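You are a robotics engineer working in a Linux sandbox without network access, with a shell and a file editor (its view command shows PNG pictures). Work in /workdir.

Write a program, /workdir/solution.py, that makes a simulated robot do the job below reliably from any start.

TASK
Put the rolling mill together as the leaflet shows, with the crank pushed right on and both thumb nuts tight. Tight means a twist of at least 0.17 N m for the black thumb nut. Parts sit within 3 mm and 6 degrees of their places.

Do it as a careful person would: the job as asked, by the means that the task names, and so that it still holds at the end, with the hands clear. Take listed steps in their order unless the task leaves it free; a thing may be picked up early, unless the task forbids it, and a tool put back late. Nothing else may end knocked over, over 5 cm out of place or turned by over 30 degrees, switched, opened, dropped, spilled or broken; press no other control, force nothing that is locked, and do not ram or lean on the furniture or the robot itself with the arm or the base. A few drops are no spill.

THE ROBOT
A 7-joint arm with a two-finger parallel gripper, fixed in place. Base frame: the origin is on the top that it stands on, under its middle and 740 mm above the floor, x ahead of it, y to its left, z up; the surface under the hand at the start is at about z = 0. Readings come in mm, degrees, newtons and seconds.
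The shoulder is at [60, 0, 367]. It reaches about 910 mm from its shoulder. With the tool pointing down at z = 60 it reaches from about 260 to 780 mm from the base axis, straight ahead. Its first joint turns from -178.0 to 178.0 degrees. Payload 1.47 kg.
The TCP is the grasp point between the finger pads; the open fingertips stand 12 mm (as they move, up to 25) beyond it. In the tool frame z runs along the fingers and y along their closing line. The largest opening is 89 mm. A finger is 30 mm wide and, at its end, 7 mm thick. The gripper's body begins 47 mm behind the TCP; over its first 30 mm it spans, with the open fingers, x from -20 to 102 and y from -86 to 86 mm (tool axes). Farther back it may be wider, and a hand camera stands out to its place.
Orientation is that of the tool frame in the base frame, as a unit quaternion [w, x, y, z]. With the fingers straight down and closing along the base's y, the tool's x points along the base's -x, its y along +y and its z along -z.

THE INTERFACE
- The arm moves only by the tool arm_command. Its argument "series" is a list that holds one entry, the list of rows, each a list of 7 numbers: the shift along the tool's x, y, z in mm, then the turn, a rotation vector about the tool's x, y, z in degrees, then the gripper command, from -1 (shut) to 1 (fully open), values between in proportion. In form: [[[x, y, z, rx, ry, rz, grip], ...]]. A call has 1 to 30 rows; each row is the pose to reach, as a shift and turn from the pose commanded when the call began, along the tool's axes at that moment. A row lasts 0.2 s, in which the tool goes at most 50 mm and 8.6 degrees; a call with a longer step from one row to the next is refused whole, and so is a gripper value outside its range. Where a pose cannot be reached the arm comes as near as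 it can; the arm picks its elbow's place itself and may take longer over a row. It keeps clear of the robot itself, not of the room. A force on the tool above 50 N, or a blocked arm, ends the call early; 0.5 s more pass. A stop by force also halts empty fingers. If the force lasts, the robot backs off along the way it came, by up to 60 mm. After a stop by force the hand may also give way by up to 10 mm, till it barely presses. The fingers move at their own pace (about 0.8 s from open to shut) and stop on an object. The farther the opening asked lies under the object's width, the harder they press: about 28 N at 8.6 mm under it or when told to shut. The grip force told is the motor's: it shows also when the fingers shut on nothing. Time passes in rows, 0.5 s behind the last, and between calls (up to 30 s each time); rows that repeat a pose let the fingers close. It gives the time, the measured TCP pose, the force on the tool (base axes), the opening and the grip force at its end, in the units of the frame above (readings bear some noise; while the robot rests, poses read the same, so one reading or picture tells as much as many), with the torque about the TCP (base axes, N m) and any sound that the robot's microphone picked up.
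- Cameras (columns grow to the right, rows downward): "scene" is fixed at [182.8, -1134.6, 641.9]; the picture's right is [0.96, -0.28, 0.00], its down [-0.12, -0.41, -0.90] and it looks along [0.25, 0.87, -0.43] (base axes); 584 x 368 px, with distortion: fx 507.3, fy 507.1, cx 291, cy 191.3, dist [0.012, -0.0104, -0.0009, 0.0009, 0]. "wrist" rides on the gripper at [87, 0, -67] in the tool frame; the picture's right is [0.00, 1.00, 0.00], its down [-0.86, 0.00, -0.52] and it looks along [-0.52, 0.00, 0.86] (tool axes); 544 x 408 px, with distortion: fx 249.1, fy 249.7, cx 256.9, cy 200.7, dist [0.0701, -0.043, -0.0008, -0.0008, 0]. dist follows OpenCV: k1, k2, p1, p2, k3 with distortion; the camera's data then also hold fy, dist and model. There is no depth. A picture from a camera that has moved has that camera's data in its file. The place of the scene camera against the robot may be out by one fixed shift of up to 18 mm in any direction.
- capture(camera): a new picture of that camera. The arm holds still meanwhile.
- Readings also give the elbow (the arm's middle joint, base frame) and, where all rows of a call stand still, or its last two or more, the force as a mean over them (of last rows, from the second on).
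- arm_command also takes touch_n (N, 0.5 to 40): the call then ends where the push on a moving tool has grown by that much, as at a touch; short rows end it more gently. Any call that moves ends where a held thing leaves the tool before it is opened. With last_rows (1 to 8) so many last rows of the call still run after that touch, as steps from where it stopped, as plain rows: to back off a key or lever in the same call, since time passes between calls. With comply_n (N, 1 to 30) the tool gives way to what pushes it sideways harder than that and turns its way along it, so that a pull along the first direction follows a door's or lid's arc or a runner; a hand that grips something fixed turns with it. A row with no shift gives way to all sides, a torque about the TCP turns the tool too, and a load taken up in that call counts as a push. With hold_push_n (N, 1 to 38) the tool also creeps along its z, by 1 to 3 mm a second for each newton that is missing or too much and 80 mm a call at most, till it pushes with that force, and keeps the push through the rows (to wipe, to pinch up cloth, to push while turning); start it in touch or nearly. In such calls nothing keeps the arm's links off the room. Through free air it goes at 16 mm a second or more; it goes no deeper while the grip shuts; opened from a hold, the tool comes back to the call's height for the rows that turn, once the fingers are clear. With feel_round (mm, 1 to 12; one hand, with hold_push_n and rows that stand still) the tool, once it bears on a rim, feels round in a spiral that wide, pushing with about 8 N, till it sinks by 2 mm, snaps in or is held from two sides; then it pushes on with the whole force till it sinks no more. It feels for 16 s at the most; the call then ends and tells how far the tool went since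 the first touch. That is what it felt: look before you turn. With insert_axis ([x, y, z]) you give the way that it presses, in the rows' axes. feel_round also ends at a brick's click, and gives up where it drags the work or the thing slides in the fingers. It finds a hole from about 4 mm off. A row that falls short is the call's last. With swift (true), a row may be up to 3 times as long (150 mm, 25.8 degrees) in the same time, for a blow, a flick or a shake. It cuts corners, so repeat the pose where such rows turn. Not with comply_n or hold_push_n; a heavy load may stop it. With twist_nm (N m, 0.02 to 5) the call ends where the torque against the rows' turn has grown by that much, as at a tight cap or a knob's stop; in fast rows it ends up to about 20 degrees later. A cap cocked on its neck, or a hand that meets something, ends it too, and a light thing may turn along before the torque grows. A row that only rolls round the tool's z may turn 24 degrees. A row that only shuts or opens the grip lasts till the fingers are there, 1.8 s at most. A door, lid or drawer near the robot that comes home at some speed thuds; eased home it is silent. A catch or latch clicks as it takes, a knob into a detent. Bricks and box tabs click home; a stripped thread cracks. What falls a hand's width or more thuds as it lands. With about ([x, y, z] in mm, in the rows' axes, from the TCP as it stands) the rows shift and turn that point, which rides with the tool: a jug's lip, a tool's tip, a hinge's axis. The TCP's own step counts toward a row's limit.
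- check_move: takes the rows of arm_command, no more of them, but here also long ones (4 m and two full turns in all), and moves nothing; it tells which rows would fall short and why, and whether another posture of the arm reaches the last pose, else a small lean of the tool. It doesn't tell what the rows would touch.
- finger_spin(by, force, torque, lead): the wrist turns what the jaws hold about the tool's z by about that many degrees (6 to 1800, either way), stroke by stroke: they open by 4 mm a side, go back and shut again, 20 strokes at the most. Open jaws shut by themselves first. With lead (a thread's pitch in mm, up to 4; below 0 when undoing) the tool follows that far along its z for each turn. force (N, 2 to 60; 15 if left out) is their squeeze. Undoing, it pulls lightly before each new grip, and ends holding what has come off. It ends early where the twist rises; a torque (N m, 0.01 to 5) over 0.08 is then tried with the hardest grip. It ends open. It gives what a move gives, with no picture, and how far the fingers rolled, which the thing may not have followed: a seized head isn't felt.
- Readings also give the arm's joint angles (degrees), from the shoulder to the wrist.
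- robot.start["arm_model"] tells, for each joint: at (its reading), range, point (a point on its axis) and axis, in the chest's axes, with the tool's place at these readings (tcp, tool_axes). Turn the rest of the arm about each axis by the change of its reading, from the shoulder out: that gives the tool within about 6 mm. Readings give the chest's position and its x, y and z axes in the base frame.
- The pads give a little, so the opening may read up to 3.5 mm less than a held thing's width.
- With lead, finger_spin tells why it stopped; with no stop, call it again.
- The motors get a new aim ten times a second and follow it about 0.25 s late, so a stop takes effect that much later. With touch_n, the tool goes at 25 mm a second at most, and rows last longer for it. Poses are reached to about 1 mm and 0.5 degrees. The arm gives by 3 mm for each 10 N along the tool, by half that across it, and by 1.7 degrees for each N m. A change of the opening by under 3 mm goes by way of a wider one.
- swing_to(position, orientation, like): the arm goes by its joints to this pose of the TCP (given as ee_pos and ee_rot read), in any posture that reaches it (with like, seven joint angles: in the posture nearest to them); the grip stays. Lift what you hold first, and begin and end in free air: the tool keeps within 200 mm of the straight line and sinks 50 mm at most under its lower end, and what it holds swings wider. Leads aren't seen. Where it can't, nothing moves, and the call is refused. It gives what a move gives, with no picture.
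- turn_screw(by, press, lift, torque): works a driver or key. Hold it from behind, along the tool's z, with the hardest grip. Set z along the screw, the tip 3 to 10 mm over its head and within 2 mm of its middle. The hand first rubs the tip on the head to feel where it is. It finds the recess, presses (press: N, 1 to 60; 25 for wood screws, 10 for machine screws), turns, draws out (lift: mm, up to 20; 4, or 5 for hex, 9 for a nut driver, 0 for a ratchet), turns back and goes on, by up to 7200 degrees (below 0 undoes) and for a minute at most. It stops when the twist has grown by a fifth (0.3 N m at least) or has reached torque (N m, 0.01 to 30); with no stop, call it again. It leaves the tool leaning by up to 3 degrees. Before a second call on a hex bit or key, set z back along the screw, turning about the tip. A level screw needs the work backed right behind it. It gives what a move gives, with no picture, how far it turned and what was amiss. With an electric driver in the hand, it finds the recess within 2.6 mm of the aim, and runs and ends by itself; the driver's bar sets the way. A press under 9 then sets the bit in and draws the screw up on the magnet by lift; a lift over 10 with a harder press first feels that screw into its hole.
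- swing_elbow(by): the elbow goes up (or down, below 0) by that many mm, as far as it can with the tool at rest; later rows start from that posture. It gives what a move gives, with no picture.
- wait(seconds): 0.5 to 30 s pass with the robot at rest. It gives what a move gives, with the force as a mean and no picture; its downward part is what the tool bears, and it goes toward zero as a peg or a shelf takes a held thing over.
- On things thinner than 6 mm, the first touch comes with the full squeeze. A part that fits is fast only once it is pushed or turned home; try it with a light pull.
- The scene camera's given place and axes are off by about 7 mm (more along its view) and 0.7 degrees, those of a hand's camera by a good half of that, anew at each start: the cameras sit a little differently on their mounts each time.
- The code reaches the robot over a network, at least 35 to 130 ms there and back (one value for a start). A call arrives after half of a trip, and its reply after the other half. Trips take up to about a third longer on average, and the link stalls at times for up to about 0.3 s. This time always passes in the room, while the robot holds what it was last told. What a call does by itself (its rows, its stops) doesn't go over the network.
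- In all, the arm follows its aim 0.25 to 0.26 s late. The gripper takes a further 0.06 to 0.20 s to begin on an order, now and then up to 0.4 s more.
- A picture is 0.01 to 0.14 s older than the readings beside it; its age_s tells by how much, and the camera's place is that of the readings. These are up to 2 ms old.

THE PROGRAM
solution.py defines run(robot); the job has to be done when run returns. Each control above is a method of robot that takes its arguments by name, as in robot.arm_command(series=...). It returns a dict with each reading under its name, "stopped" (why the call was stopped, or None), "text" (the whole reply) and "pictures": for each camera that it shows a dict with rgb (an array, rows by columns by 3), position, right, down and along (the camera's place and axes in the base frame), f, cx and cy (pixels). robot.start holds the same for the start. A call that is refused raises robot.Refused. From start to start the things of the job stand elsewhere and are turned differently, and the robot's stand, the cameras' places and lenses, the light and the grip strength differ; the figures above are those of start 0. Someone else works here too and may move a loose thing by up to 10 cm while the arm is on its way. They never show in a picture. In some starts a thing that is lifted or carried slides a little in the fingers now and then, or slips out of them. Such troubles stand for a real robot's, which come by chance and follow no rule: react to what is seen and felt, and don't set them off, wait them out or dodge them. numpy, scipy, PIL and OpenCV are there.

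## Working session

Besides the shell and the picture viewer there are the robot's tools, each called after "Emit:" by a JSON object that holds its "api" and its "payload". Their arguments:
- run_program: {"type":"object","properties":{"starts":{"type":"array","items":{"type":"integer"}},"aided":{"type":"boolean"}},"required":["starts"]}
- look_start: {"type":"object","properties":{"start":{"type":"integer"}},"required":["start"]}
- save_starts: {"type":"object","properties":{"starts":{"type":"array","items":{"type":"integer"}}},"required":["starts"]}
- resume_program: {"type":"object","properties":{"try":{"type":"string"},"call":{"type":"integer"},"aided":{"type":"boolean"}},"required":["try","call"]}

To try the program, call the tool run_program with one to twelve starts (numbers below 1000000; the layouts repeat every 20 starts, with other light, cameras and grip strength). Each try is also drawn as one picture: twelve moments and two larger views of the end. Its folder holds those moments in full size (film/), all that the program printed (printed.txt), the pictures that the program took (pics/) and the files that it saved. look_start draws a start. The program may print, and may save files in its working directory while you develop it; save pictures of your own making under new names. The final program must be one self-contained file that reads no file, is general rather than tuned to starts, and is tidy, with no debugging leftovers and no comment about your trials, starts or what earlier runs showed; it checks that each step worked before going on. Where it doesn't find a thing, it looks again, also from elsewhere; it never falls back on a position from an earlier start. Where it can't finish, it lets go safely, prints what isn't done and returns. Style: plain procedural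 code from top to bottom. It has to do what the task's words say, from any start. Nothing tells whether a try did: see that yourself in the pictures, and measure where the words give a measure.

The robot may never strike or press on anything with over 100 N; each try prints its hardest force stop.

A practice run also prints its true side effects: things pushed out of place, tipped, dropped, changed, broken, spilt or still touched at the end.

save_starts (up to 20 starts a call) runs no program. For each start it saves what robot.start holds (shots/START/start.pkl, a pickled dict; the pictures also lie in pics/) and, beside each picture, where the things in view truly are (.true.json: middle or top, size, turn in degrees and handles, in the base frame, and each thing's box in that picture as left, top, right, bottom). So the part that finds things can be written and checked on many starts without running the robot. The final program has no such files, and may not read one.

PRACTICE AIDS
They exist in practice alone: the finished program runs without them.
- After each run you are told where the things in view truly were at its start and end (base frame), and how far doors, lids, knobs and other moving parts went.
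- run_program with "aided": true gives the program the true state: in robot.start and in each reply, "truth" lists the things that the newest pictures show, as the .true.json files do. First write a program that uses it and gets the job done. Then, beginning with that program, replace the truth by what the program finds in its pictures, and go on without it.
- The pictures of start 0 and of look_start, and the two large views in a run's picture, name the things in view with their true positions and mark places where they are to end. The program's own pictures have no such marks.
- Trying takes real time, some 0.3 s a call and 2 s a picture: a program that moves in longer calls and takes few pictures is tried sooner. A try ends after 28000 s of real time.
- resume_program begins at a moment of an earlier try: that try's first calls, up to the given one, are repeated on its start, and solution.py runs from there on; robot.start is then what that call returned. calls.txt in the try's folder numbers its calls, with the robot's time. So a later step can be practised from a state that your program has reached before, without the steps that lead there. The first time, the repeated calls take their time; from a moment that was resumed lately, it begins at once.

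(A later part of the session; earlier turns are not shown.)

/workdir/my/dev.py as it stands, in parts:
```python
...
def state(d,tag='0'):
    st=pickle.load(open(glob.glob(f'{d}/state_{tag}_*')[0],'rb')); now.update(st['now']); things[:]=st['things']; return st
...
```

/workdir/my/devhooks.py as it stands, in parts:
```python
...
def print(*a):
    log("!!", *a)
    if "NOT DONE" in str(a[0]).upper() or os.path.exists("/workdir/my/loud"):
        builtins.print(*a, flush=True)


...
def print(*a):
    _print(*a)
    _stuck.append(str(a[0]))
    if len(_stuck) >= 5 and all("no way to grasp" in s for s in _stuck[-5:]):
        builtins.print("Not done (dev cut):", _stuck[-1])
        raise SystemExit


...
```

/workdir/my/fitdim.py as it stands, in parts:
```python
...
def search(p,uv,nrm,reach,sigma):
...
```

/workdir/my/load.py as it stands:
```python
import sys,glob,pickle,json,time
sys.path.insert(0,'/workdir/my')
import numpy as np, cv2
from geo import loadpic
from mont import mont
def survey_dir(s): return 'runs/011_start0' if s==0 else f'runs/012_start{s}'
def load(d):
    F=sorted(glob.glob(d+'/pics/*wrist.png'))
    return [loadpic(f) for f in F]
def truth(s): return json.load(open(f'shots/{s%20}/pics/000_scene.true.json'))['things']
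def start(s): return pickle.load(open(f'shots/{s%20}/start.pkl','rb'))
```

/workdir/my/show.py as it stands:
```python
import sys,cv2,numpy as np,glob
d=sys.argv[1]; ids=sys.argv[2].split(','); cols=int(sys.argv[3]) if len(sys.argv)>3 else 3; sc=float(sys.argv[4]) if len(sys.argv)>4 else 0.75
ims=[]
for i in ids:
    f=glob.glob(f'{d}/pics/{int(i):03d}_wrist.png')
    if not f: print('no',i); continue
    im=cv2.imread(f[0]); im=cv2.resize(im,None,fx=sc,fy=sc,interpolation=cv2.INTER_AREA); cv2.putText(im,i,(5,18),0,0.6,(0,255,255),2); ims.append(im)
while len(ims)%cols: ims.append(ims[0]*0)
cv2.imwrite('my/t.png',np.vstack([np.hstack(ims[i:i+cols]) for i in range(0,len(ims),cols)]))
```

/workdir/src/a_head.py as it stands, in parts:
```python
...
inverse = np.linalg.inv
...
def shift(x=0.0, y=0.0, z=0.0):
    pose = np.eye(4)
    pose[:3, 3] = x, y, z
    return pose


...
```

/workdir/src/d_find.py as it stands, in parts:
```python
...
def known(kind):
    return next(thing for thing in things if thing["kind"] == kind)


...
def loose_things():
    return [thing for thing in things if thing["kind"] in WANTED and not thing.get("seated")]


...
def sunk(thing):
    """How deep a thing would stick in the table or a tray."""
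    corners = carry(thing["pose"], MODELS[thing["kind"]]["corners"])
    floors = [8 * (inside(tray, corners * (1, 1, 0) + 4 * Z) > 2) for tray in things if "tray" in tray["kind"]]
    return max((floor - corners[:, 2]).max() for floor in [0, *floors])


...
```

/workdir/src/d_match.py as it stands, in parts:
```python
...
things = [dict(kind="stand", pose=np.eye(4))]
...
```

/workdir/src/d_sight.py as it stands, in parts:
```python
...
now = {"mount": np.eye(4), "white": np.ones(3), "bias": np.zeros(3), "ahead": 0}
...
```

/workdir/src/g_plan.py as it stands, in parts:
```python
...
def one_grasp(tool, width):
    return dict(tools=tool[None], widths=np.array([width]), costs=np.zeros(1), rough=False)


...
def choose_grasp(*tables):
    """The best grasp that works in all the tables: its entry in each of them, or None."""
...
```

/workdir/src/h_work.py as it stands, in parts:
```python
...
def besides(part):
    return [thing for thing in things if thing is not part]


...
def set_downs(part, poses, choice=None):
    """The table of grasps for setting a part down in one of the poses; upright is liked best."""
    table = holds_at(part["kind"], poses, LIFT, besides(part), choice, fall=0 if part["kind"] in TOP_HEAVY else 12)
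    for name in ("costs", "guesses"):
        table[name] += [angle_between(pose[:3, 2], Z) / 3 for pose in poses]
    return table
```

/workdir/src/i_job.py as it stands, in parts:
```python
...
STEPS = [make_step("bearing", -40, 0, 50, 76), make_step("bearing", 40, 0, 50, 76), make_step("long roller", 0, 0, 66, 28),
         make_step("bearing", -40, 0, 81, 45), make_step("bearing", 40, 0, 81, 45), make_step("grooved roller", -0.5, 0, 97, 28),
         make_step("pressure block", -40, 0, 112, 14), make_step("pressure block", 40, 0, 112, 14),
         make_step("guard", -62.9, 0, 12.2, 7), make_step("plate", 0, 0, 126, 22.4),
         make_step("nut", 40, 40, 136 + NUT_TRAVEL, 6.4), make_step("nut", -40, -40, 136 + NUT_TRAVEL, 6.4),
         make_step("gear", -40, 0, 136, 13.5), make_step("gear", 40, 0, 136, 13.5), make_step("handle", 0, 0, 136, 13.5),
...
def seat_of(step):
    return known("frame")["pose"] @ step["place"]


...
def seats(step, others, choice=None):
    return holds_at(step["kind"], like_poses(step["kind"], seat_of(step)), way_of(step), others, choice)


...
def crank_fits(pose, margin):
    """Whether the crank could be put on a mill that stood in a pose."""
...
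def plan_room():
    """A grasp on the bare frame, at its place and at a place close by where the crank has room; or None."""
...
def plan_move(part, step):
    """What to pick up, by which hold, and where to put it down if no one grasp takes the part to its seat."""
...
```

```bash
cd /workdir && awk '$2>860 && $2<937' runs/047_start202/calls.txt | tr '\n' ';'; echo; cat > my/caps.py <<'E'
import glob,json,sys
d=sys.argv[1]; a,b=map(float,sys.argv[2:4])
fs=sorted(glob.glob(d+'/pics/*wrist.json'),key=lambda f:int(f.split('/')[-1].split('_')[0]))
caps=[l.split() for l in open(d+'/calls.txt') if 'capture' in l]
for f,c in zip(fs[1:],caps):
    if a<float(c[1])<b:
        j=json.load(open(f)); print(f.split('/')[-1].split('_')[0],c[:2],[round(v) for v in j['position']],[round(v,2) for v in j['along']])
E
python3 my/caps.py runs/047_start202 840 937
```

```text
355 862.0 s swing_to;356 862.9 s arm_command;357 863.0 s capture;358 864.5 s arm_command;359 867.4 s arm_command;360 868.5 s arm_command;361 870.1 s arm_command;362 870.1 s capture;363 873.2 s arm_command;364 875.5 s swing_to;365 876.6 s arm_command;366 876.6 s capture;367 878.0 s arm_command;368 881.3 s arm_command;369 882.7 s arm_command;370 882.7 s capture;371 884.1 s arm_command;372 886.6 s swing_to;373 888.7 s swing_to;374 889.5 s arm_command;375 891.1 s arm_command;376 892.6 s swing_to;377 892.7 s capture;378 895.2 s swing_to;379 895.2 s capture;380 897.3 s swing_to;381 898.0 s arm_command;382 898.1 s capture;383 899.2 s arm_command;384 900.9 s swing_to;385 900.9 s capture;386 934.0 s swing_to;
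388 ['344', '841.4'] [565, 67, 328] [-0.01, 0.2, -0.98]
392 ['348', '848.9'] [712, 296, 190] [-0.32, 0.4, -0.86]
396 ['352', '854.9'] [712, 299, 112] [-0.32, 0.41, -0.86]
401 ['357', '863.0'] [594, 132, 274] [-0.34, -0.38, -0.86]
406 ['362', '870.1'] [594, 133, 324] [-0.34, -0.38, -0.86]
410 ['366', '876.6'] [717, 267, 187] [0.7, -0.21, -0.68]
414 ['370', '882.7'] [761, 289, 126] [0.69, -0.22, -0.69]
422 ['377', '892.7'] [613, -274, 273] [-0.46, 0.23, -0.86]
424 ['379', '895.2'] [546, -73, 274] [-0.23, -0.46, -0.86]
427 ['382', '898.1'] [419, -331, 282] [0.21, 0.42, -0.88]
430 ['385', '900.9'] [396, -83, 273] [0.29, -0.43, -0.86]
```

```bash
cd /workdir && python3 my/show.py runs/047_start202 410,414,422,424,427,430 3 0.8
```

```text
(no output)
```

View /workdir/my/t.png

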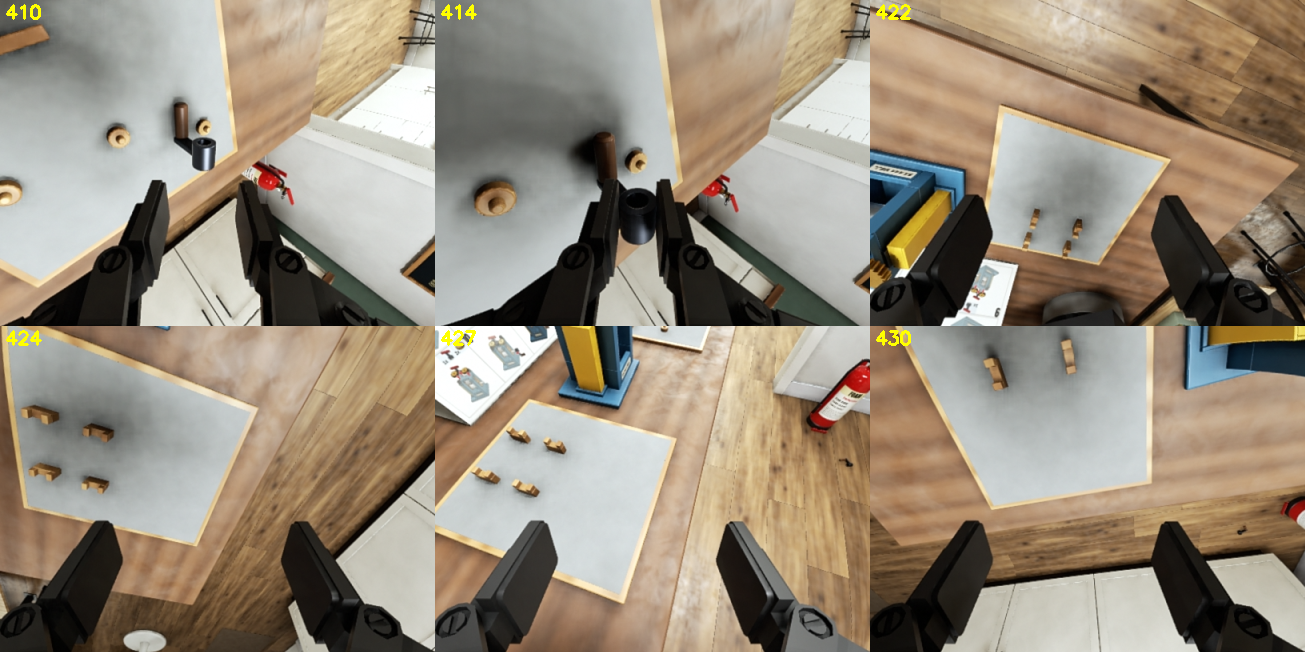

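```bash
cd /workdir; python3 my/caps.py runs/047_start205 250 420; awk '$2>300 && $2<400' runs/047_start205/calls.txt | tr '\n' ';'
```

```text
[ctx3 07:10] planner: batch sifting, self-collision filter in make_choice, release up to 20 deg short of a rest (short_of). MC nearly all OK.
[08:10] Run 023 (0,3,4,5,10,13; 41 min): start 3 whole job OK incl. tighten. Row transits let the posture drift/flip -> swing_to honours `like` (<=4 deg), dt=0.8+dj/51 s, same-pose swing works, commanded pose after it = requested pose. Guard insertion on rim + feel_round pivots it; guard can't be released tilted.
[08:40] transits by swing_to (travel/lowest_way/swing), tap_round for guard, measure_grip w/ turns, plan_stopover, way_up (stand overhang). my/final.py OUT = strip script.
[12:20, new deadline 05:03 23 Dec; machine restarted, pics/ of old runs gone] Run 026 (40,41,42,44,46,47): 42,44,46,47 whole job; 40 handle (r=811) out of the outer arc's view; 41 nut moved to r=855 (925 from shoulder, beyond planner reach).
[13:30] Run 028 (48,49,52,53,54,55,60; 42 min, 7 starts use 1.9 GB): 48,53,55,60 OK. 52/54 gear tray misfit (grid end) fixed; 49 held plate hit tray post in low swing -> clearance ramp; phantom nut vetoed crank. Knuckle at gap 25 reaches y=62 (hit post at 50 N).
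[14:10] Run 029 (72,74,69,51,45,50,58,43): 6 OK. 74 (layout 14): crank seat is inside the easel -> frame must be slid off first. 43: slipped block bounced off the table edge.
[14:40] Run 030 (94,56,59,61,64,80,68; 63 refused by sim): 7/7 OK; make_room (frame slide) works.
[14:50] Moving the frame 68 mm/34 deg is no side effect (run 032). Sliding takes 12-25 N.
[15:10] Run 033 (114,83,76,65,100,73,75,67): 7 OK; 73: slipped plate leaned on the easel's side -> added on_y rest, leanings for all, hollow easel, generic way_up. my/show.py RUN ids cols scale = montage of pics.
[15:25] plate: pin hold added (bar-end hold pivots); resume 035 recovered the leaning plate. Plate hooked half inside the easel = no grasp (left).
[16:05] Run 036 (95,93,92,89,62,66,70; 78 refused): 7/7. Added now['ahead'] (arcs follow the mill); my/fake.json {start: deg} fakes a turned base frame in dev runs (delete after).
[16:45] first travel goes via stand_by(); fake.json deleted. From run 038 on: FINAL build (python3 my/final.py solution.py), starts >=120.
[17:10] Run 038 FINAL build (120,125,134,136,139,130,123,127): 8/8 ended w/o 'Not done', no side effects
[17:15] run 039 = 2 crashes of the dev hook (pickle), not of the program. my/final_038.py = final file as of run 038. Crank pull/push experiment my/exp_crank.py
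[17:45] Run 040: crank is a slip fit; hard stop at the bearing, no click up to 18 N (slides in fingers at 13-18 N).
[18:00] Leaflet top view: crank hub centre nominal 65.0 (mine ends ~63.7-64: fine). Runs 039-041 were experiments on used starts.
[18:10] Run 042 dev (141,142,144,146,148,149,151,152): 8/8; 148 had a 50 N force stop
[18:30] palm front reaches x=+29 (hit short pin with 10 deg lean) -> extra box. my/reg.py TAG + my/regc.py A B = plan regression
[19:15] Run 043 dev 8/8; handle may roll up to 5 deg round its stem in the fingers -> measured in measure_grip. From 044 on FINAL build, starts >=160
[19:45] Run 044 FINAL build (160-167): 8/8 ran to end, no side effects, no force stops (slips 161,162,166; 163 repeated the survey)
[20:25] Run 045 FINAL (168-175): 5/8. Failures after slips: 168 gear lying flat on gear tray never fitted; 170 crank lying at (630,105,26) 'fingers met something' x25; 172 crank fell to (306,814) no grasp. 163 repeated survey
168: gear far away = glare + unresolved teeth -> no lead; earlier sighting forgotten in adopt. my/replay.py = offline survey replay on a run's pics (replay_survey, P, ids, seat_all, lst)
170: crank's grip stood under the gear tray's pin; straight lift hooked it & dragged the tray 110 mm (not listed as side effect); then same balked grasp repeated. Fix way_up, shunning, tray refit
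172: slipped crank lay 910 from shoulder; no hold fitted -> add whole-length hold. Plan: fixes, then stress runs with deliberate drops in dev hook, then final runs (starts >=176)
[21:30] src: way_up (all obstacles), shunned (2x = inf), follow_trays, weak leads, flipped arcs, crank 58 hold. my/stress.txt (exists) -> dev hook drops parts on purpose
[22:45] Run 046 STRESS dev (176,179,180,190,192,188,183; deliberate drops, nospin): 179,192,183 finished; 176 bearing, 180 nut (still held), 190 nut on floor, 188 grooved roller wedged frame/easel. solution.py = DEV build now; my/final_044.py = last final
170 ['142', '250.5'] [560, -140, 169] [-0.64, -0.12, -0.76]
174 ['146', '256.8'] [546, -142, 93] [-0.64, -0.12, -0.76]
179 ['151', '261.9'] [570, -84, 280] [-0.33, 0.16, -0.93]
185 ['156', '270.4'] [558, -77, 275] [-0.32, 0.16, -0.93]
189 ['160', '275.3'] [357, -385, 174] [-0.46, 0.24, -0.86]
192 ['162', '277.8'] [318, -259, 176] [-0.24, -0.46, -0.86]
195 ['165', '287.0'] [344, -423, 174] [-0.39, 0.48, -0.79]
200 ['169', '293.3'] [335, -420, 98] [-0.4, 0.48, -0.78]
205 ['174', '300.1'] [606, -12, 280] [-0.33, 0.16, -0.93]
210 ['179', '308.4'] [595, -5, 277] [-0.32, 0.16, -0.93]
215 ['183', '315.3'] [309, -112, 182] [-0.56, -0.15, -0.81]
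219 ['187', '321.4'] [294, -92, 108] [-0.57, -0.17, -0.8]
225 ['192', '328.4'] [560, 55, 264] [-0.23, -0.47, -0.86]
230 ['197', '336.5'] [559, 56, 258] [-0.23, -0.47, -0.85]
234 ['201', '340.8'] [436, -164, 163] [-0.31, -0.42, -0.86]
236 ['203', '343.6'] [456, -291, 161] [-0.42, 0.3, -0.85]
240 ['206', '350.2'] [490, -267, 160] [-0.66, 0.16, -0.74]
244 ['210', '356.3'] [477, -258, 84] [-0.66, 0.17, -0.74]
251 ['217', '363.2'] [556, -226, 273] [-0.52, 0.02, -0.85]
253 ['219', '365.8'] [399, -369, 273] [0.02, 0.52, -0.86]
256 ['221', '368.6'] [256, -213, 274] [0.52, -0.02, -0.86]
259 ['224', '371.8'] [412, -84, 281] [-0.02, -0.47, -0.88]
263 ['228', '381.1'] [336, -118, 170] [-0.05, -0.47, -0.88]
266 ['231', '384.6'] [272, -270, 165] [0.31, 0.41, -0.86]
270 ['234', '391.0'] [342, -290, 183] [-0.09, 0.51, -0.86]
274 ['238', '396.9'] [344, -290, 105] [-0.1, 0.51, -0.86]
279 ['243', '401.8'] [592, -94, 259] [-0.46, 0.23, -0.86]
284 ['248', '409.0'] [591, -95, 285] [-0.46, 0.23, -0.86]
287 ['250', '411.3'] [92, -379, 390] [0.49, 0.16, -0.86]
289 ['252', '413.5'] [249, -330, 390] [0.38, 0.35, -0.86]
291 ['254', '414.9'] [371, -219, 390] [0.19, 0.48, -0.86]
293 ['256', '416.2'] [434, -66, 390] [-0.03, 0.51, -0.86]
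295 ['258', '418.4'] [428, 97, 390] [-0.25, 0.46, -0.85]
297 ['260', '419.7'] [352, 243, 390] [-0.41, 0.31, -0.86]
174 300.1 s capture;175 301.5 s arm_command;176 305.6 s arm_command;177 306.8 s arm_command;178 308.3 s arm_command;179 308.4 s capture;180 310.8 s arm_command;181 313.9 s swing_to;182 315.3 s arm_command;183 315.3 s capture;184 316.6 s arm_command;185 320.2 s arm_command;186 321.4 s arm_command;187 321.4 s capture;188 323.1 s arm_command;189 324.3 s arm_command;190 326.6 s swing_to;191 328.4 s arm_command;192 328.4 s capture;193 330.2 s arm_command;194 333.6 s arm_command;195 334.8 s arm_command;196 336.4 s arm_command;197 336.5 s capture;198 338.0 s arm_command;199 339.6 s swing_to;200 340.7 s arm_command;201 340.8 s capture;202 343.6 s swing_to;203 343.6 s capture;204 348.8 s arm_command;205 350.1 s swing_to;206 350.2 s capture;207 351.5 s arm_command;208 355.1 s arm_command;209 356.3 s arm_command;210 356.3 s capture;211 357.6 s arm_command;212 358.5 s arm_command;213 359.6 s swing_to;214 360.4 s arm_command;215 362.1 s arm_command;216 363.1 s swing_to;217 363.2 s capture;218 365.7 s swing_to;219 365.8 s capture;220 368.5 s swing_to;221 368.6 s capture;222 370.9 s swing_to;223 371.7 s arm_command;224 371.8 s capture;225 378.6 s arm_command;226 379.9 s swing_to;227 381.1 s arm_command;228 381.1 s capture;229 382.6 s arm_command;230 384.6 s swing_to;231 384.6 s capture;232 389.1 s arm_command;233 390.9 s swing_to;234 391.0 s capture;235 392.2 s arm_command;236 395.6 s arm_command;237 396.8 s arm_command;238 396.9 s capture;239 398.5 s arm_command;240 399.4 s arm_command;
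```

```bash
cd /workdir && python3 my/show.py runs/047_start205 240,244,251,253,256,259 3 0.8
```

```text
(no output)
```

View /workdir/my/t.png

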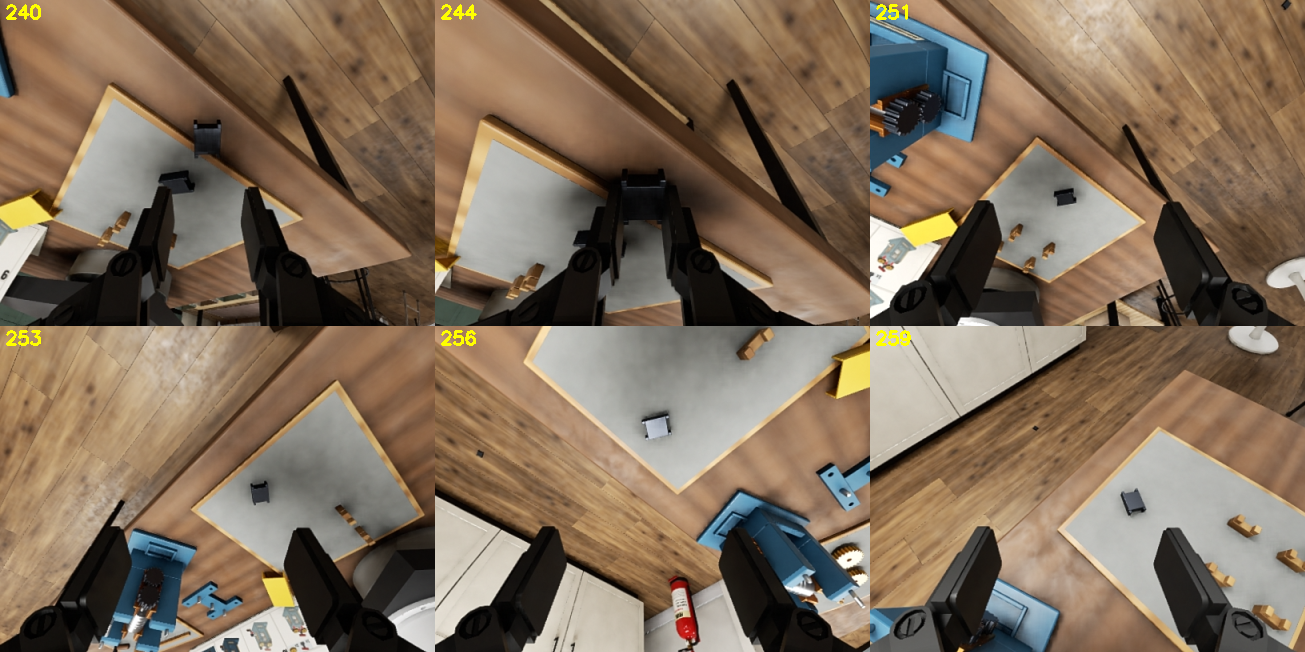

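```bash
cd /workdir
ls runs | cut -d_ -f1 | sort -u | tr '\n' ' '; echo; for r in 026 028 029 030 033 036 038 042 043 044 045 047; do n=$(ls -d runs/${r}_* | wc -l); s=0; for d in runs/${r}_*; do f=$d/log.txt; [ -f $f ] || f=$d/printed.txt; s=$((s+$(grep -c "slipped in the" $f))); done; echo "$r runs=$n slips=$s"; done; grep -m3 "swing_to" runs/043_start*/trace.txt | head -3 | cut -c1-700
```

```text
002 003 004 005 006 007 008 009 010 011 012 013 022 023 024 025 026 027 028 029 030 031 032 033 034 035 036 037 038 040 041 042 043 044 045 046 047 
026 runs=6 slips=6
028 runs=7 slips=10
029 runs=8 slips=14
030 runs=7 slips=2
033 runs=8 slips=4
036 runs=7 slips=10
038 runs=8 slips=1
042 runs=8 slips=6
043 runs=8 slips=7
044 runs=8 slips=5
045 runs=8 slips=5
047 runs=8 slips=11
runs/043_start140/trace.txt:2 swing_to {'position': [431.9349830607726, 146.781813400157, 360.0], 'orientation': [np.float64(6.015648848993872e-17), np.float64(0.9824300121769316), np.float64(0.18663137778528627), np.float64(1.1427875971260565e-17)], 'like': [21.515897211378924, -14.488133209477983, 0.0004856345974400481, 126.620068686115, 0.0031318376596652783, 67.87287255674089, 4.3721508905361276e-05]} rows=0 | clock: 4.3 | ee_pos: [431.6, 146.6, 359.4] | ee_rot: [0.002, 0.983, 0.186, 0.0] | ft_force: [-1.6, -0.6, 1.0] | ft_torque: [0.01, 0.01, -0.01] | finger_gap: 88.7 | gripper_force: 0.0 | joint angles: [22.1, -14.6, -0.4, 126.8, -0.3, 67.8, 0.5] | elbow: [39.2, -9.3, 666.1] | chest po
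runs/043_start140/trace.txt:3 swing_to {'position': [264.588011072248, -143.2941090877615, 350.0], 'orientation': [np.float64(5.839832055131951e-17), np.float64(0.9537169507482269), np.float64(-0.3007057995042731), np.float64(-1.841291974239769e-17)], 'like': [-34.99556642166581, -46.64602685373235, 0.0006275125813372617, 150.99237312610754, 0.00426241746789425, 75.6566968458049, 0.00035697247543030704]} rows=0 | clock: 6.2 | ee_pos: [264.5, -143.2, 349.9] | ee_rot: [-0.003, 0.954, -0.301, 0.0] | ft_force: [0.4, -0.7, 0.1] | ft_torque: [0.0, -0.02, -0.06] | finger_gap: 88.7 | gripper_force: 0.1 | joint angles: [-35.8, -46.6, 0.4, 150.9, 0.6, 75.8, -0.6] | elbow: [-82.8, 102.9, 606.0] | chest
runs/043_start140/trace.txt:5 swing_to {'position': [174.24425017292904, -351.79950336740416, 321.9926931787317], 'orientation': [np.float64(-9.57884834439237e-18), np.float64(-0.15643446504023098), np.float64(0.9876883405951378), np.float64(6.047846824324981e-17)], 'like': [-71.99634759481941, -18.803509318712308, 0.00045322012903049034, 136.8590101914497, 0.0029464212045815503, 61.948745693962614, 90.00021571871541]} rows=0 | clock: 8.8 | ee_pos: [174.2, -352.3, 321.7] | ee_rot: [0.003, -0.156, 0.988, 0.002] | ft_force: [-0.4, 0.9, 0.0] | ft_torque: [0.04, 0.04, 0.02] | finger_gap: 88.7 | gripper_force: 0.0 | joint angles: [-70.3, -18.6, -1.8, 136.7, -0.2, 62.1, 90.2] | elbow: [44.0, 40.0,
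```

```bash
cd /workdir && cat > my/slips.py <<'E'
import glob,re,numpy as np
for d in sorted(glob.glob('runs/0[234]*_start*')):
    r=int(d.split('/')[1][:3])
    if r<26 or r==46: continue
    try: L=open(d+'/trace.txt').read().split('\n'); log=open(d+'/log.txt').read().split('\n')
    except: continue
    rec=[]
    for l in L:
        m=re.search(r'(\d+) (arm_command|swing_to) .*?rows=(\d+) \|(.*?)clock: ([\d.]+) \| ee_pos: (\[.*?\]).*?finger_gap: ([\d.]+) \| gripper_force: ([\d.-]+)',l)
        if m: rec.append(dict(n=int(m[1]),k=m[2],rows=int(m[3]),t=float(m[5]),p=np.array(eval(m[6])),gap=float(m[7]),f=float(m[8]),pre=m[4],l=l))
    lands=[]
    for i,l in enumerate(log):
        if 'slipped in the' in l:
            nx=[x for x in log[i+1:i+6] if 'look 6' in x or 'hunt' in x]
            m=nx and re.search(r"\(\S*, ([\d.]+), (\[.*?\])",nx[0])
            lands.append((l.split(':')[0][3:],m and (m[1],m[2])))
    t0=None;k=0
    for a,b in zip(rec,rec[1:]):
        if a['gap']-b['gap']>3 and b['gap']>4 and b['f']>5 and np.linalg.norm(a['p']-b['p'])<4: t0=b
        if a['f']>5 and a['gap']>5 and a['gap']-b['gap']>4 and np.linalg.norm(a['p']-b['p'])>4 and t0:
            print(d[5:],b['n']-t0['n'],b['k'][:5],f"t {a['t']-t0['t']:.1f}-{b['t']-t0['t']:.1f}",t0['p'].round(),a['p'].round(),b['p'].round(),b['gap'],lands[k] if k<len(lands) else '');k+=1
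E
python3 my/slips.py | cut -c1-200
```

```text
026_start40 2 arm_c t 0.0-1.6 [239. -63.  45.] [239. -63.  45.] [237. -63. 105.] 24.3 ('long roller', ('0.65', '[242.0, -50.0, 28.0]'))
026_start40 2 arm_c t 0.0-1.5 [ 268. -351.   36.] [ 268. -351.   36.] [ 266. -352.   96.] 19.1 ('bearing', ('0.69', '[259.0, -338.0, 16.0]'))
026_start40 4 swing t 3.1-5.7 [448. 116.  28.] [447. 118. 191.] [ 338. -189.  190.] 0.1 ('guard', ('0.74', '[534.0, -109.0, 14.0]'))
026_start42 4 swing t 2.8-4.7 [587. -72.  36.] [585. -71. 249.] [571.  68. 250.] 0.0 ('bearing', ('0.72', '[586.0, -55.0, 15.0]'))
026_start42 3 arm_c t 1.6-3.8 [676. -13.  28.] [676. -15.  87.] [675. -13. 249.] 0.0 ('pressure block', ('0.72', '[678.0, 7.0, 5.0]'))
026_start47 2 arm_c t 0.0-1.5 [ 356. -454.   36.] [ 356. -454.   36.] [ 357. -453.   95.] 0.0 ('bearing', ('0.73', '[356.0, -448.0, 16.0]'))
028_start49 4 swing t 2.7-4.2 [652. 412.  37.] [631. 399. 131.] [679. 217. 138.] 0.0 ('plate', ('0.72', '[781.0, 303.0, 20.0]'))
028_start54 2 arm_c t 0.0-1.4 [321. 253.  40.] [321. 253.  40.] [322. 252.  99.] 2.4 ('bearing', ('0.68', '[321.0, 248.0, 20.0]'))
028_start54 2 arm_c t 0.0-2.1 [456. 462.  29.] [456. 462.  29.] [455. 462.  88.] 0.0 ('pressure block', ('0.61', '[365.0, 569.0, 21.0]'))
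028_start54 2 arm_c t 0.0-2.1 [402. 283. 105.] [402. 283. 105.] [400. 283. 165.] 0.2 ('guard', ('0.76', '[316.0, 267.0, 22.0]'))
028_start55 4 swing t 2.9-5.4 [ 200. -201.   44.] [ 227. -238.  250.] [468. 131. 249.] 0.0 ('bearing', ('0.71', '[541.0, -70.0, 12.0]'))
028_start55 2 arm_c t 0.0-1.4 [ 233. -279.   41.] [ 233. -279.   41.] [ 234. -279.  101.] 0.0 ('bearing', ('0.77', '[236.0, -274.0, 21.0]'))
028_start60 2 arm_c t 0.0-2.5 [ 321. -242.  112.] [ 321. -242.  112.] [ 321. -241.  174.] 0.2 ('guard', ('0.86', '[325.0, -153.0, 30.0]'))
028_start60 4 swing t 3.4-5.7 [750. 388.  36.] [641. 326. 251.] [ 459. -102.  261.] 0.0 ('handle', None)
028_start60 4 swing t 4.2-7.3 [ 435. -153.   36.] [ 443. -144.  108.] [ 429. -143.  120.] 0.0 ('handle', ('0.65', '[443.0, -70.0, 18.0]'))
029_start43 3 arm_c t 1.6-3.1 [ 479. -274.   34.] [ 478. -274.   96.] [ 476. -274.  250.] 0.2 ('pressure block', None)
029_start50 3 arm_c t 1.6-3.2 [443. -21.  28.] [444. -22.  89.] [441. -21. 251.] 0.0 ('pressure block', ('0.68', '[437.0, -17.0, 11.0]'))
029_start50 3 arm_c t 1.4-2.9 [506. -38.  29.] [505. -38.  89.] [506. -37. 250.] 0.3 ('pressure block', ('0.61', '[516.0, 42.0, 5.0]'))
029_start50 5 swing t 5.0-7.5 [680. 355.  73.] [578.  43. 213.] [ 382. -123.  190.] 0.0 ('crank', ('0.61', '[461.0, -37.0, 8.0]'))
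029_start51 4 swing t 3.2-4.8 [ 456. -305.   42.] [ 454. -304.  252.] [518.  44. 250.] 0.2 ('bearing', ('0.72', '[721.0, 134.0, 20.0]'))
029_start51 4 swing t 3.4-6.1 [382.  48. 105.] [383.  47. 321.] [432. -17. 321.] 0.0 ('guard', ('0.83', '[368.0, 54.0, 9.0]'))
029_start51 5 arm_c t 5.5-7.6 [348.  77.  32.] [ 460. -233.  250.] [ 460. -232.   99.] 0.0 ('guard', ('0.85', '[414.0, -242.0, 17.0]'))
029_start51 3 swing t 1.6-4.7 [ 455. -234.   39.] [ 454. -234.   98.] [ 449. -240.  127.] 0.0 ('guard', ('0.79', '[380.0, -216.0, 17.0]'))
029_start58 2 arm_c t 0.0-1.8 [ 282. -112.   45.] [ 282. -112.   45.] [ 284. -110.  106.] 0.0 ('long roller', ('0.79', '[441.0, 9.0, 20.0]'))
029_start69 2 arm_c t 0.0-1.8 [ 429. -273.   35.] [ 429. -273.   35.] [ 428. -272.   96.] 0.0 ('bearing', ('0.71', '[440.0, -285.0, 15.0]'))
029_start69 2 arm_c t 0.0-1.6 [ 291. -125.   45.] [ 291. -125.   45.] [ 291. -125.  105.] 0.0 ('grooved roller', ('0.61', '[289.0, -120.0, 28.0]'))
029_start69 7 arm_c t 7.9-10.1 [652. 406.  37.] [ 404. -244.  100.] [ 405. -244.  131.] 0.0 ('plate', ('0.83', '[363.0, -214.0, 19.0]'))
029_start74 2 arm_c t 0.0-2.3 [244. 593.  44.] [244. 593.  44.] [245. 594. 103.] 0.1 ('plate', ('0.78', '[248.0, 584.0, 27.0]'))
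029_start74 2 arm_c t 0.0-1.4 [408. 178.  68.] [408. 178.  68.] [409. 177. 127.] 0.1 ('crank', ('0.64', '[416.0, 190.0, 36.0]'))
030_start80 2 arm_c t 0.0-1.6 [ 267. -351.   36.] [ 267. -351.   36.] [ 266. -350.   96.] 0.2 ('bearing', ('0.81', '[267.0, -354.0, 15.0]'))
030_start80 3 swing t 1.6-3.6 [ 344. -252.   38.] [ 344. -252.   98.] [ 344. -188.   93.] 0.0 ('handle', ('0.66', '[329.0, -240.0, 20.0]'))
033_start67 2 arm_c t 0.0-1.5 [ 356. -169.   42.] [ 356. -169.   42.] [ 356. -169.  102.] 0.0 ('grooved roller', ('0.62', '[356.0, -168.0, 28.0]'))
033_start67 3 arm_c t 1.8-3.6 [668. 148.  43.] [668. 147. 103.] [660. 145. 188.] 27.2 ('plate', ('0.83', '[666.0, 140.0, 28.0]'))
033_start73 3 arm_c t 1.7-3.5 [620. 434.  29.] [620. 433.  87.] [592. 412. 164.] 0.1 ('plate', None)
033_start76 4 swing t 2.5-5.8 [669. -64.  37.] [669. -65. 129.] [508. -46. 250.] 0.0 ('bearing', ('0.72', '[630.0, 20.0, 21.0]'))
036_start89 3 swing t 1.4-4.0 [753. 275.  70.] [753. 275. 130.] [681.  96. 213.] 0.0 ('crank', ('0.35', '[468.0, 78.0, 51.0]'))
036_start92 4 swing t 2.5-5.1 [440. 141.  44.] [439. 142. 130.] [361. 373. 203.] 0.0 ('bearing', ('0.8', '[415.0, 478.0, 16.0]'))
036_start92 4 swing t 2.2-5.4 [374. 101.  38.] [373. 101. 130.] [253. 382. 246.] 0.1 ('pressure block', ('0.8', '[416.0, 478.0, 15.0]'))
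036_start92 2 arm_c t 0.0-1.7 [426. 213.  70.] [426. 213.  70.] [426. 211. 132.] 0.0 ('crank', ('0.62', '[494.0, 238.0, 13.0]'))
036_start95 2 arm_c t 0.0-1.5 [460. -51.  36.] [460. -51.  36.] [459. -51.  96.] 0.0 ('bearing', ('0.75', '[461.0, -54.0, 16.0]'))
036_start95 4 swing t 3.2-5.7 [ 200. -201.   43.] [ 209. -209.  129.] [468. 130. 219.] 0.0 ('bearing', ('0.57', '[650.0, 308.0, 13.0]'))
036_start95 5 arm_c t 5.4-7.7 [490. -92.  34.] [ 431. -189.  250.] [ 430. -188.  100.] 0.0 ('bearing', ('0.74', '[434.0, -192.0, 20.0]'))
036_start95 2 arm_c t 0.0-1.4 [ 276. -130.   45.] [ 276. -130.   45.] [ 276. -130.  105.] 25.2 ('grooved roller', ('0.64', '[292.0, -140.0, 29.0]'))
036_start95 5 swing t 5.4-8.3 [788.  83.  34.] [568. -92. 100.] [ 416. -169.  130.] 0.1 ('nut', ('0.68', '[388.0, -129.0, 16.0]'))
036_start95 2 arm_c t 0.0-2.0 [780. 286.  67.] [780. 286.  67.] [779. 286. 128.] 0.0 ('crank', ('0.63', '[790.0, 289.0, 37.0]'))
037_start112 2 arm_c t 0.0-1.5 [491. 214.  40.] [491. 214.  40.] [492. 214.  99.] 7.6 ('bearing', ('0.66', '[360.0, 332.0, 6.0]'))
037_start96 2 arm_c t 0.0-1.7 [ 284. -397.   34.] [ 284. -397.   34.] [ 283. -396.   94.] 29.3 ('bearing', ('0.84', '[-31.0, -226.0, 14.0]'))
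037_start96 2 arm_c t 0.0-1.5 [718. 279.  68.] [718. 279.  68.] [718. 277. 129.] 0.0 ('crank', ('0.68', '[729.0, -259.0, 36.0]'))
037_start98 4 swing t 2.6-5.8 [ 248. -377.   29.] [ 248. -376.  130.] [524.  23. 220.] 0.0 ('pressure block', ('0.81', '[348.0, -406.0, 6.0]'))
037_start98 2 arm_c t 0.0-2.6 [762. 171.  43.] [762. 171.  43.] [763. 172. 104.] 0.0 ('pressure block', ('0.92', '[441.0, 10.0, 20.0]'))
037_start98 4 swing t 3.3-5.4 [762. 172.  44.] [738. 166. 127.] [598.  60. 220.] 0.1 ('gear', ('0.7', '[759.0, 171.0, 21.0]'))
042_start141 2 arm_c t 0.0-1.4 [657.  42.  29.] [657.  42.  29.] [658.  43.  88.] 0.0 ('pressure block', ('0.81', '[653.0, 47.0, 6.0]'))
042_start141 2 arm_c t 0.0-2.0 [730. 288.  44.] [730. 288.  44.] [728. 288. 104.] 0.0 ('gear', ('0.69', '[726.0, 286.0, 21.0]'))
042_start149 2 arm_c t 0.0-1.9 [ 382. -144.   37.] [ 382. -144.   37.] [ 381. -143.   97.] 0.0 ('pressure block', ('0.8', '[388.0, -149.0, 14.0]'))
042_start152 5 swing t 5.3-8.3 [378. -79. 104.] [394. 148. 324.] [250. 353. 321.] 0.0 ('guard', ('0.78', '[415.0, 478.0, 16.0]'))
043_start140 2 arm_c t 0.0-2.1 [ 321. -242.  113.] [ 321. -242.  113.] [ 321. -241.  172.] 0.0 ('guard', ('0.78', '[328.0, -239.0, 62.0]'))
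043_start140 3 swing t 1.6-4.4 [755. 254.  68.] [754. 253. 128.] [ 389. -167.  190.] 0.2 ('crank', ('0.8', '[362.0, -164.0, 31.0]'))
043_start150 2 arm_c t 0.0-1.7 [676. 246.  42.] [676. 246.  42.] [676. 245. 101.] 40.1 ('gear', ('0.72', '[682.0, 249.0, 21.0]'))
043_start155 3 arm_c t 1.4-2.9 [236. -83.  47.] [235. -84. 109.] [254. -95. 159.] 6.6 ('long roller', ('0.67', '[242.0, -66.0, 28.0]'))
043_start155 2 arm_c t 0.0-1.2 [ 200. -200.   43.] [ 200. -200.   43.] [ 201. -200.  102.] 0.1 ('bearing', ('0.64', '[236.0, -276.0, 21.0]'))
043_start155 3 swing t 1.2-3.5 [ 370. -224.   71.] [ 369. -225.  129.] [525. -15. 225.] 0.0 ('crank', ('0.57', '[507.0, -137.0, 10.0]'))
043_start156 3 arm_c t 1.7-3.4 [605. -84.  35.] [605. -86.  97.] [605. -86. 190.] 0.0 ('bearing', ('0.82', '[600.0, -83.0, 15.0]'))
```

```bash
cd /workdir && cat my/reg.py my/mock.py my/scene.py | cut -c1-260; sed -n 98,120p src/b_solid.py; ls runs/04[23]_start*/state_0_* | tr '\n' ' '
```

```text
"""plan all steps of all layouts: reg.py tag [old]"""
exec(open('my/dev.py').read())
def save(t): pass
if 'old' in sys.argv: PALM.pop()
out={}
for d in open('my/layouts.txt').read().split():
    state(d); row=[]
    if not crank_fits(known('frame')['pose'],0): known('frame')['pose']=plan_room()[1]['pose']
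    for step in STEPS:
        c=[t for t in loose_things() if t['kind']==step['kind']]
        if not c: things.append(dict(kind=step['kind'],pose=seat_of(step),seated=True)); row.append(None); continue
        part=max(c,key=merit_of); hist=[]
        for _ in range(4):
            try: q,hold,aside=plan_move(part,step)
            except Trouble: hist.append(99); break
            hist.append(round(float(hold['cost']),1))
            if not aside: break
            q['pose']=shift(z=-max(0,-sunk(dict(q,pose=aside[0]))))@aside[0]
        part.update(pose=seat_of(step),seated=True); row.append(hist)
    out[d]=row
pickle.dump(out,open(f'my/reg_{sys.argv[1]}.pkl','wb'))
"""kinematic mock: exact motion, no pictures"""
class Mock:
    class Refused(Exception): pass
    def __init__(s,n):
        s.start=start(n); w,x,y,z=s.start['ee_rot']; s.T=shift(*s.start['ee_pos']); s.T[:3,:3]=Rotation.from_quat([x,y,z,w]).as_matrix(); s.q=np.array(s.start['joint angles']); s.t=0; s.gap=89.; s.n=0
    def rep(s):
        x,y,z,w=Rotation.from_matrix(s.T[:3,:3]).as_quat(); s.n+=1
        return {'stopped':None,'text':'','clock':s.t,'ee_pos':s.T[:3,3].tolist(),'ee_rot':[w,x,y,z],'ft_force':[0,0,0],'ft_torque':[0,0,0],'finger_gap':s.gap,'joint angles':s.q.tolist()}
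    def arm_command(s,series,**o):
        T0=s.T; assert 1<=len(series[0])<=30
        for r in series[0]:
            T=T0@shift(*r[:3])@turn(np.array(r[3:6])); d,a=differ(s.T,T); assert d<=50 and a<=8.6,(d,a); s.T=T; s.t+=.2; s.gap=44.5*(r[6]+1)
            s.q=postures([T],s.q)[0][0]
        s.t+=.6; return s.rep()
    def swing_to(s,position,orientation,like):
        w,x,y,z=orientation; s.T=shift(*position); s.T[:3,:3]=Rotation.from_quat([x,y,z,w]).as_matrix(); s.q=np.array(like); s.t+=4; return s.rep()
    def capture(s,camera):
        p=dict(s.start['pictures']['wrist']); L=s.T@LENS_ON_TOOL; p['position']=L[:3,3]; p['right'],p['down'],p['along']=L[:3,:3].T; return {'pictures':{'wrist':p}}
"""approximate scenes from truth for planner tests"""
def truth_pose(kind,x):
    m=MODELS[kind]; t=x['tilt']; R=turn(Z*x['yaw'])
    if t>60 and 'roller' not in kind: R=R@(m['rests'][1] if kind!='nut' else turn(X*90))
    T=shift(*x['centre'])@R@shift(*-m['middle'])
    low=carry(T,m['corners'])[:,2].min()
    return shift(z=max(0,-low))@T
def truth_scene(s):
    reset(); inv={v:k for k,v in NAMES.items()}
    for x in truth(s):
        k=inv[x['name']]; things.append(dict(kind=k,pose=truth_pose(k,x),merit=1))
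def edges_in_sight(model, eye):
    """Indices of the edge points that are seen from an eye."""
    rays = eye - model["points"]
    left, right = np.sum(model["left"] * rays, 1) > 0, np.sum(model["right"] * rays, 1) > 0
    facing = np.flatnonzero(np.where(model["smooth"], left != right, left | right))
    return facing[~hidden(model["shown"], model["points"][facing], eye)]


def distances(model, poses, other, pose, most=25.0):
    """About how far a model at each of the poses stays from another model; below zero where they meet."""
    least = np.full(len(poses), most)
    relative = inverse(pose) @ poses
    apart = np.abs(relative[:, :3, :3] @ model["middle"] + relative[:, :3, 3] - other["middle"]) - other["half"]
    close = np.flatnonzero(np.linalg.norm(np.maximum(apart, 0), axis=1) < model["radius"] + most)
    for part in np.array_split(close, len(close) // 40 + 1):
        for a, b, at in ((model, other, relative[part]), (other, model, inverse(relative[part]))):
            points = a["skin"] @ at[:, :3, :3].transpose(0, 2, 1) + at[:, None, :3, 3]
            for solid in b["solids"]:
                within = (points > solid["low"] - most) & (points < solid["high"] + most)
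                i, j = np.nonzero(within[..., 0] & within[..., 1] & within[..., 2])
                if len(i):
                    np.minimum.at(least, part[i], -depth_in([solid], points[i, j]))
    return least
runs/042_start141/state_0_38.pkl runs/042_start142/state_0_35.pkl runs/042_start144/state_0_38.pkl runs/042_start146/state_0_38.pkl runs/042_start148/state_0_38.pkl runs/042_start149/state_0_36.pkl runs/042_start151/state_0_36.pkl runs/042_start152/state_0_35.pkl runs/043_start140/state_0_35.pkl runs/043_start145/state_0_36.pkl runs/043_start150/state_0_37.pkl runs/043_start153/state_0_38.pkl runs/043_start154/state_0_70.pkl runs/043_start155/state_0_35.pkl runs/043_start156/state_0_39.pkl runs/043_start158/state_0_36.pkl 
```

```bash
cd /workdir && export OMP_NUM_THREADS=1 OPENBLAS_NUM_THREADS=1 && cp -r src my/src_v047 && cat my/layouts.txt | tr '\n' ' ' && cat > my/cases.py <<'E'
"""carry cases of all layouts -> my/cases_K.pkl"""
exec(open('my/dev.py').read())
def save(t): pass
out=[]; K=int(sys.argv[1])
def lean(t): return {k:v for k,v in t.items() if k!='views'}
for d in open('my/layouts.txt').read().split()[K::2]:
    state(d)
    if not crank_fits(known('frame')['pose'],0): known('frame')['pose']=plan_room()[1]['pose']
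    for step in STEPS:
        c=[t for t in loose_things() if t['kind']==step['kind']]
        if not c: things.append(dict(kind=step['kind'],pose=seat_of(step),seated=True)); continue
        part=max(c,key=merit_of)
        for _ in range(4):
            try: q,hold,aside=plan_move(part,step)
            except Trouble: break
            others=besides(q); g=one_grasp(inverse(hold['grip']),hold['width'])
            h2=choose_grasp(set_downs(q,aside,g) if aside else seats(step,others,g))
            if h2:
                h2=h2[0]
                out.append(dict(d=d,aside=bool(aside),now={k:v for k,v in now.items() if k in('arm','chest','shoulder','ahead')},things=[lean(t) for t in others],
                    held=dict(kind=q['kind'],grip=hold['grip'],gap=hold['width']),start=shift(*hold['way'][-1])@hold['pose']@inverse(hold['grip']),first=hold['clear_posture'],
                    goal=shift(*h2['way'][-1])@h2['pose']@inverse(hold['grip']),joints=h2['clear_posture']))
            if not aside: break
            q['pose']=shift(z=-max(0,-sunk(dict(q,pose=aside[0]))))@aside[0]
        part.update(pose=seat_of(step),seated=True)
pickle.dump(out,open(f'my/cases_{K}.pkl','wb')); print(len(out))
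E
(time python3 my/cases.py 0) > my/o0.txt 2>&1 & (cd /workdir; time python3 my/cases.py 1) > my/o1.txt 2>&1; wait; cat /workdir/my/o0.txt /workdir/my/o1.txt
```

```text
runs/033_start100 runs/030_start61 runs/036_start62 runs/033_start83 runs/030_start64 runs/033_start65 runs/036_start66 runs/033_start67 runs/030_start68 runs/036_start89 runs/036_start70 runs/029_start51 runs/036_start92 runs/036_start93 runs/033_start114 runs/036_start95 runs/033_start76 runs/029_start58 runs/030_start59181

real	4m54.511s
user	4m50.961s
sys	0m0.871s
160

real	3m20.323s
user	3m17.868s
sys	0m0.619s
```

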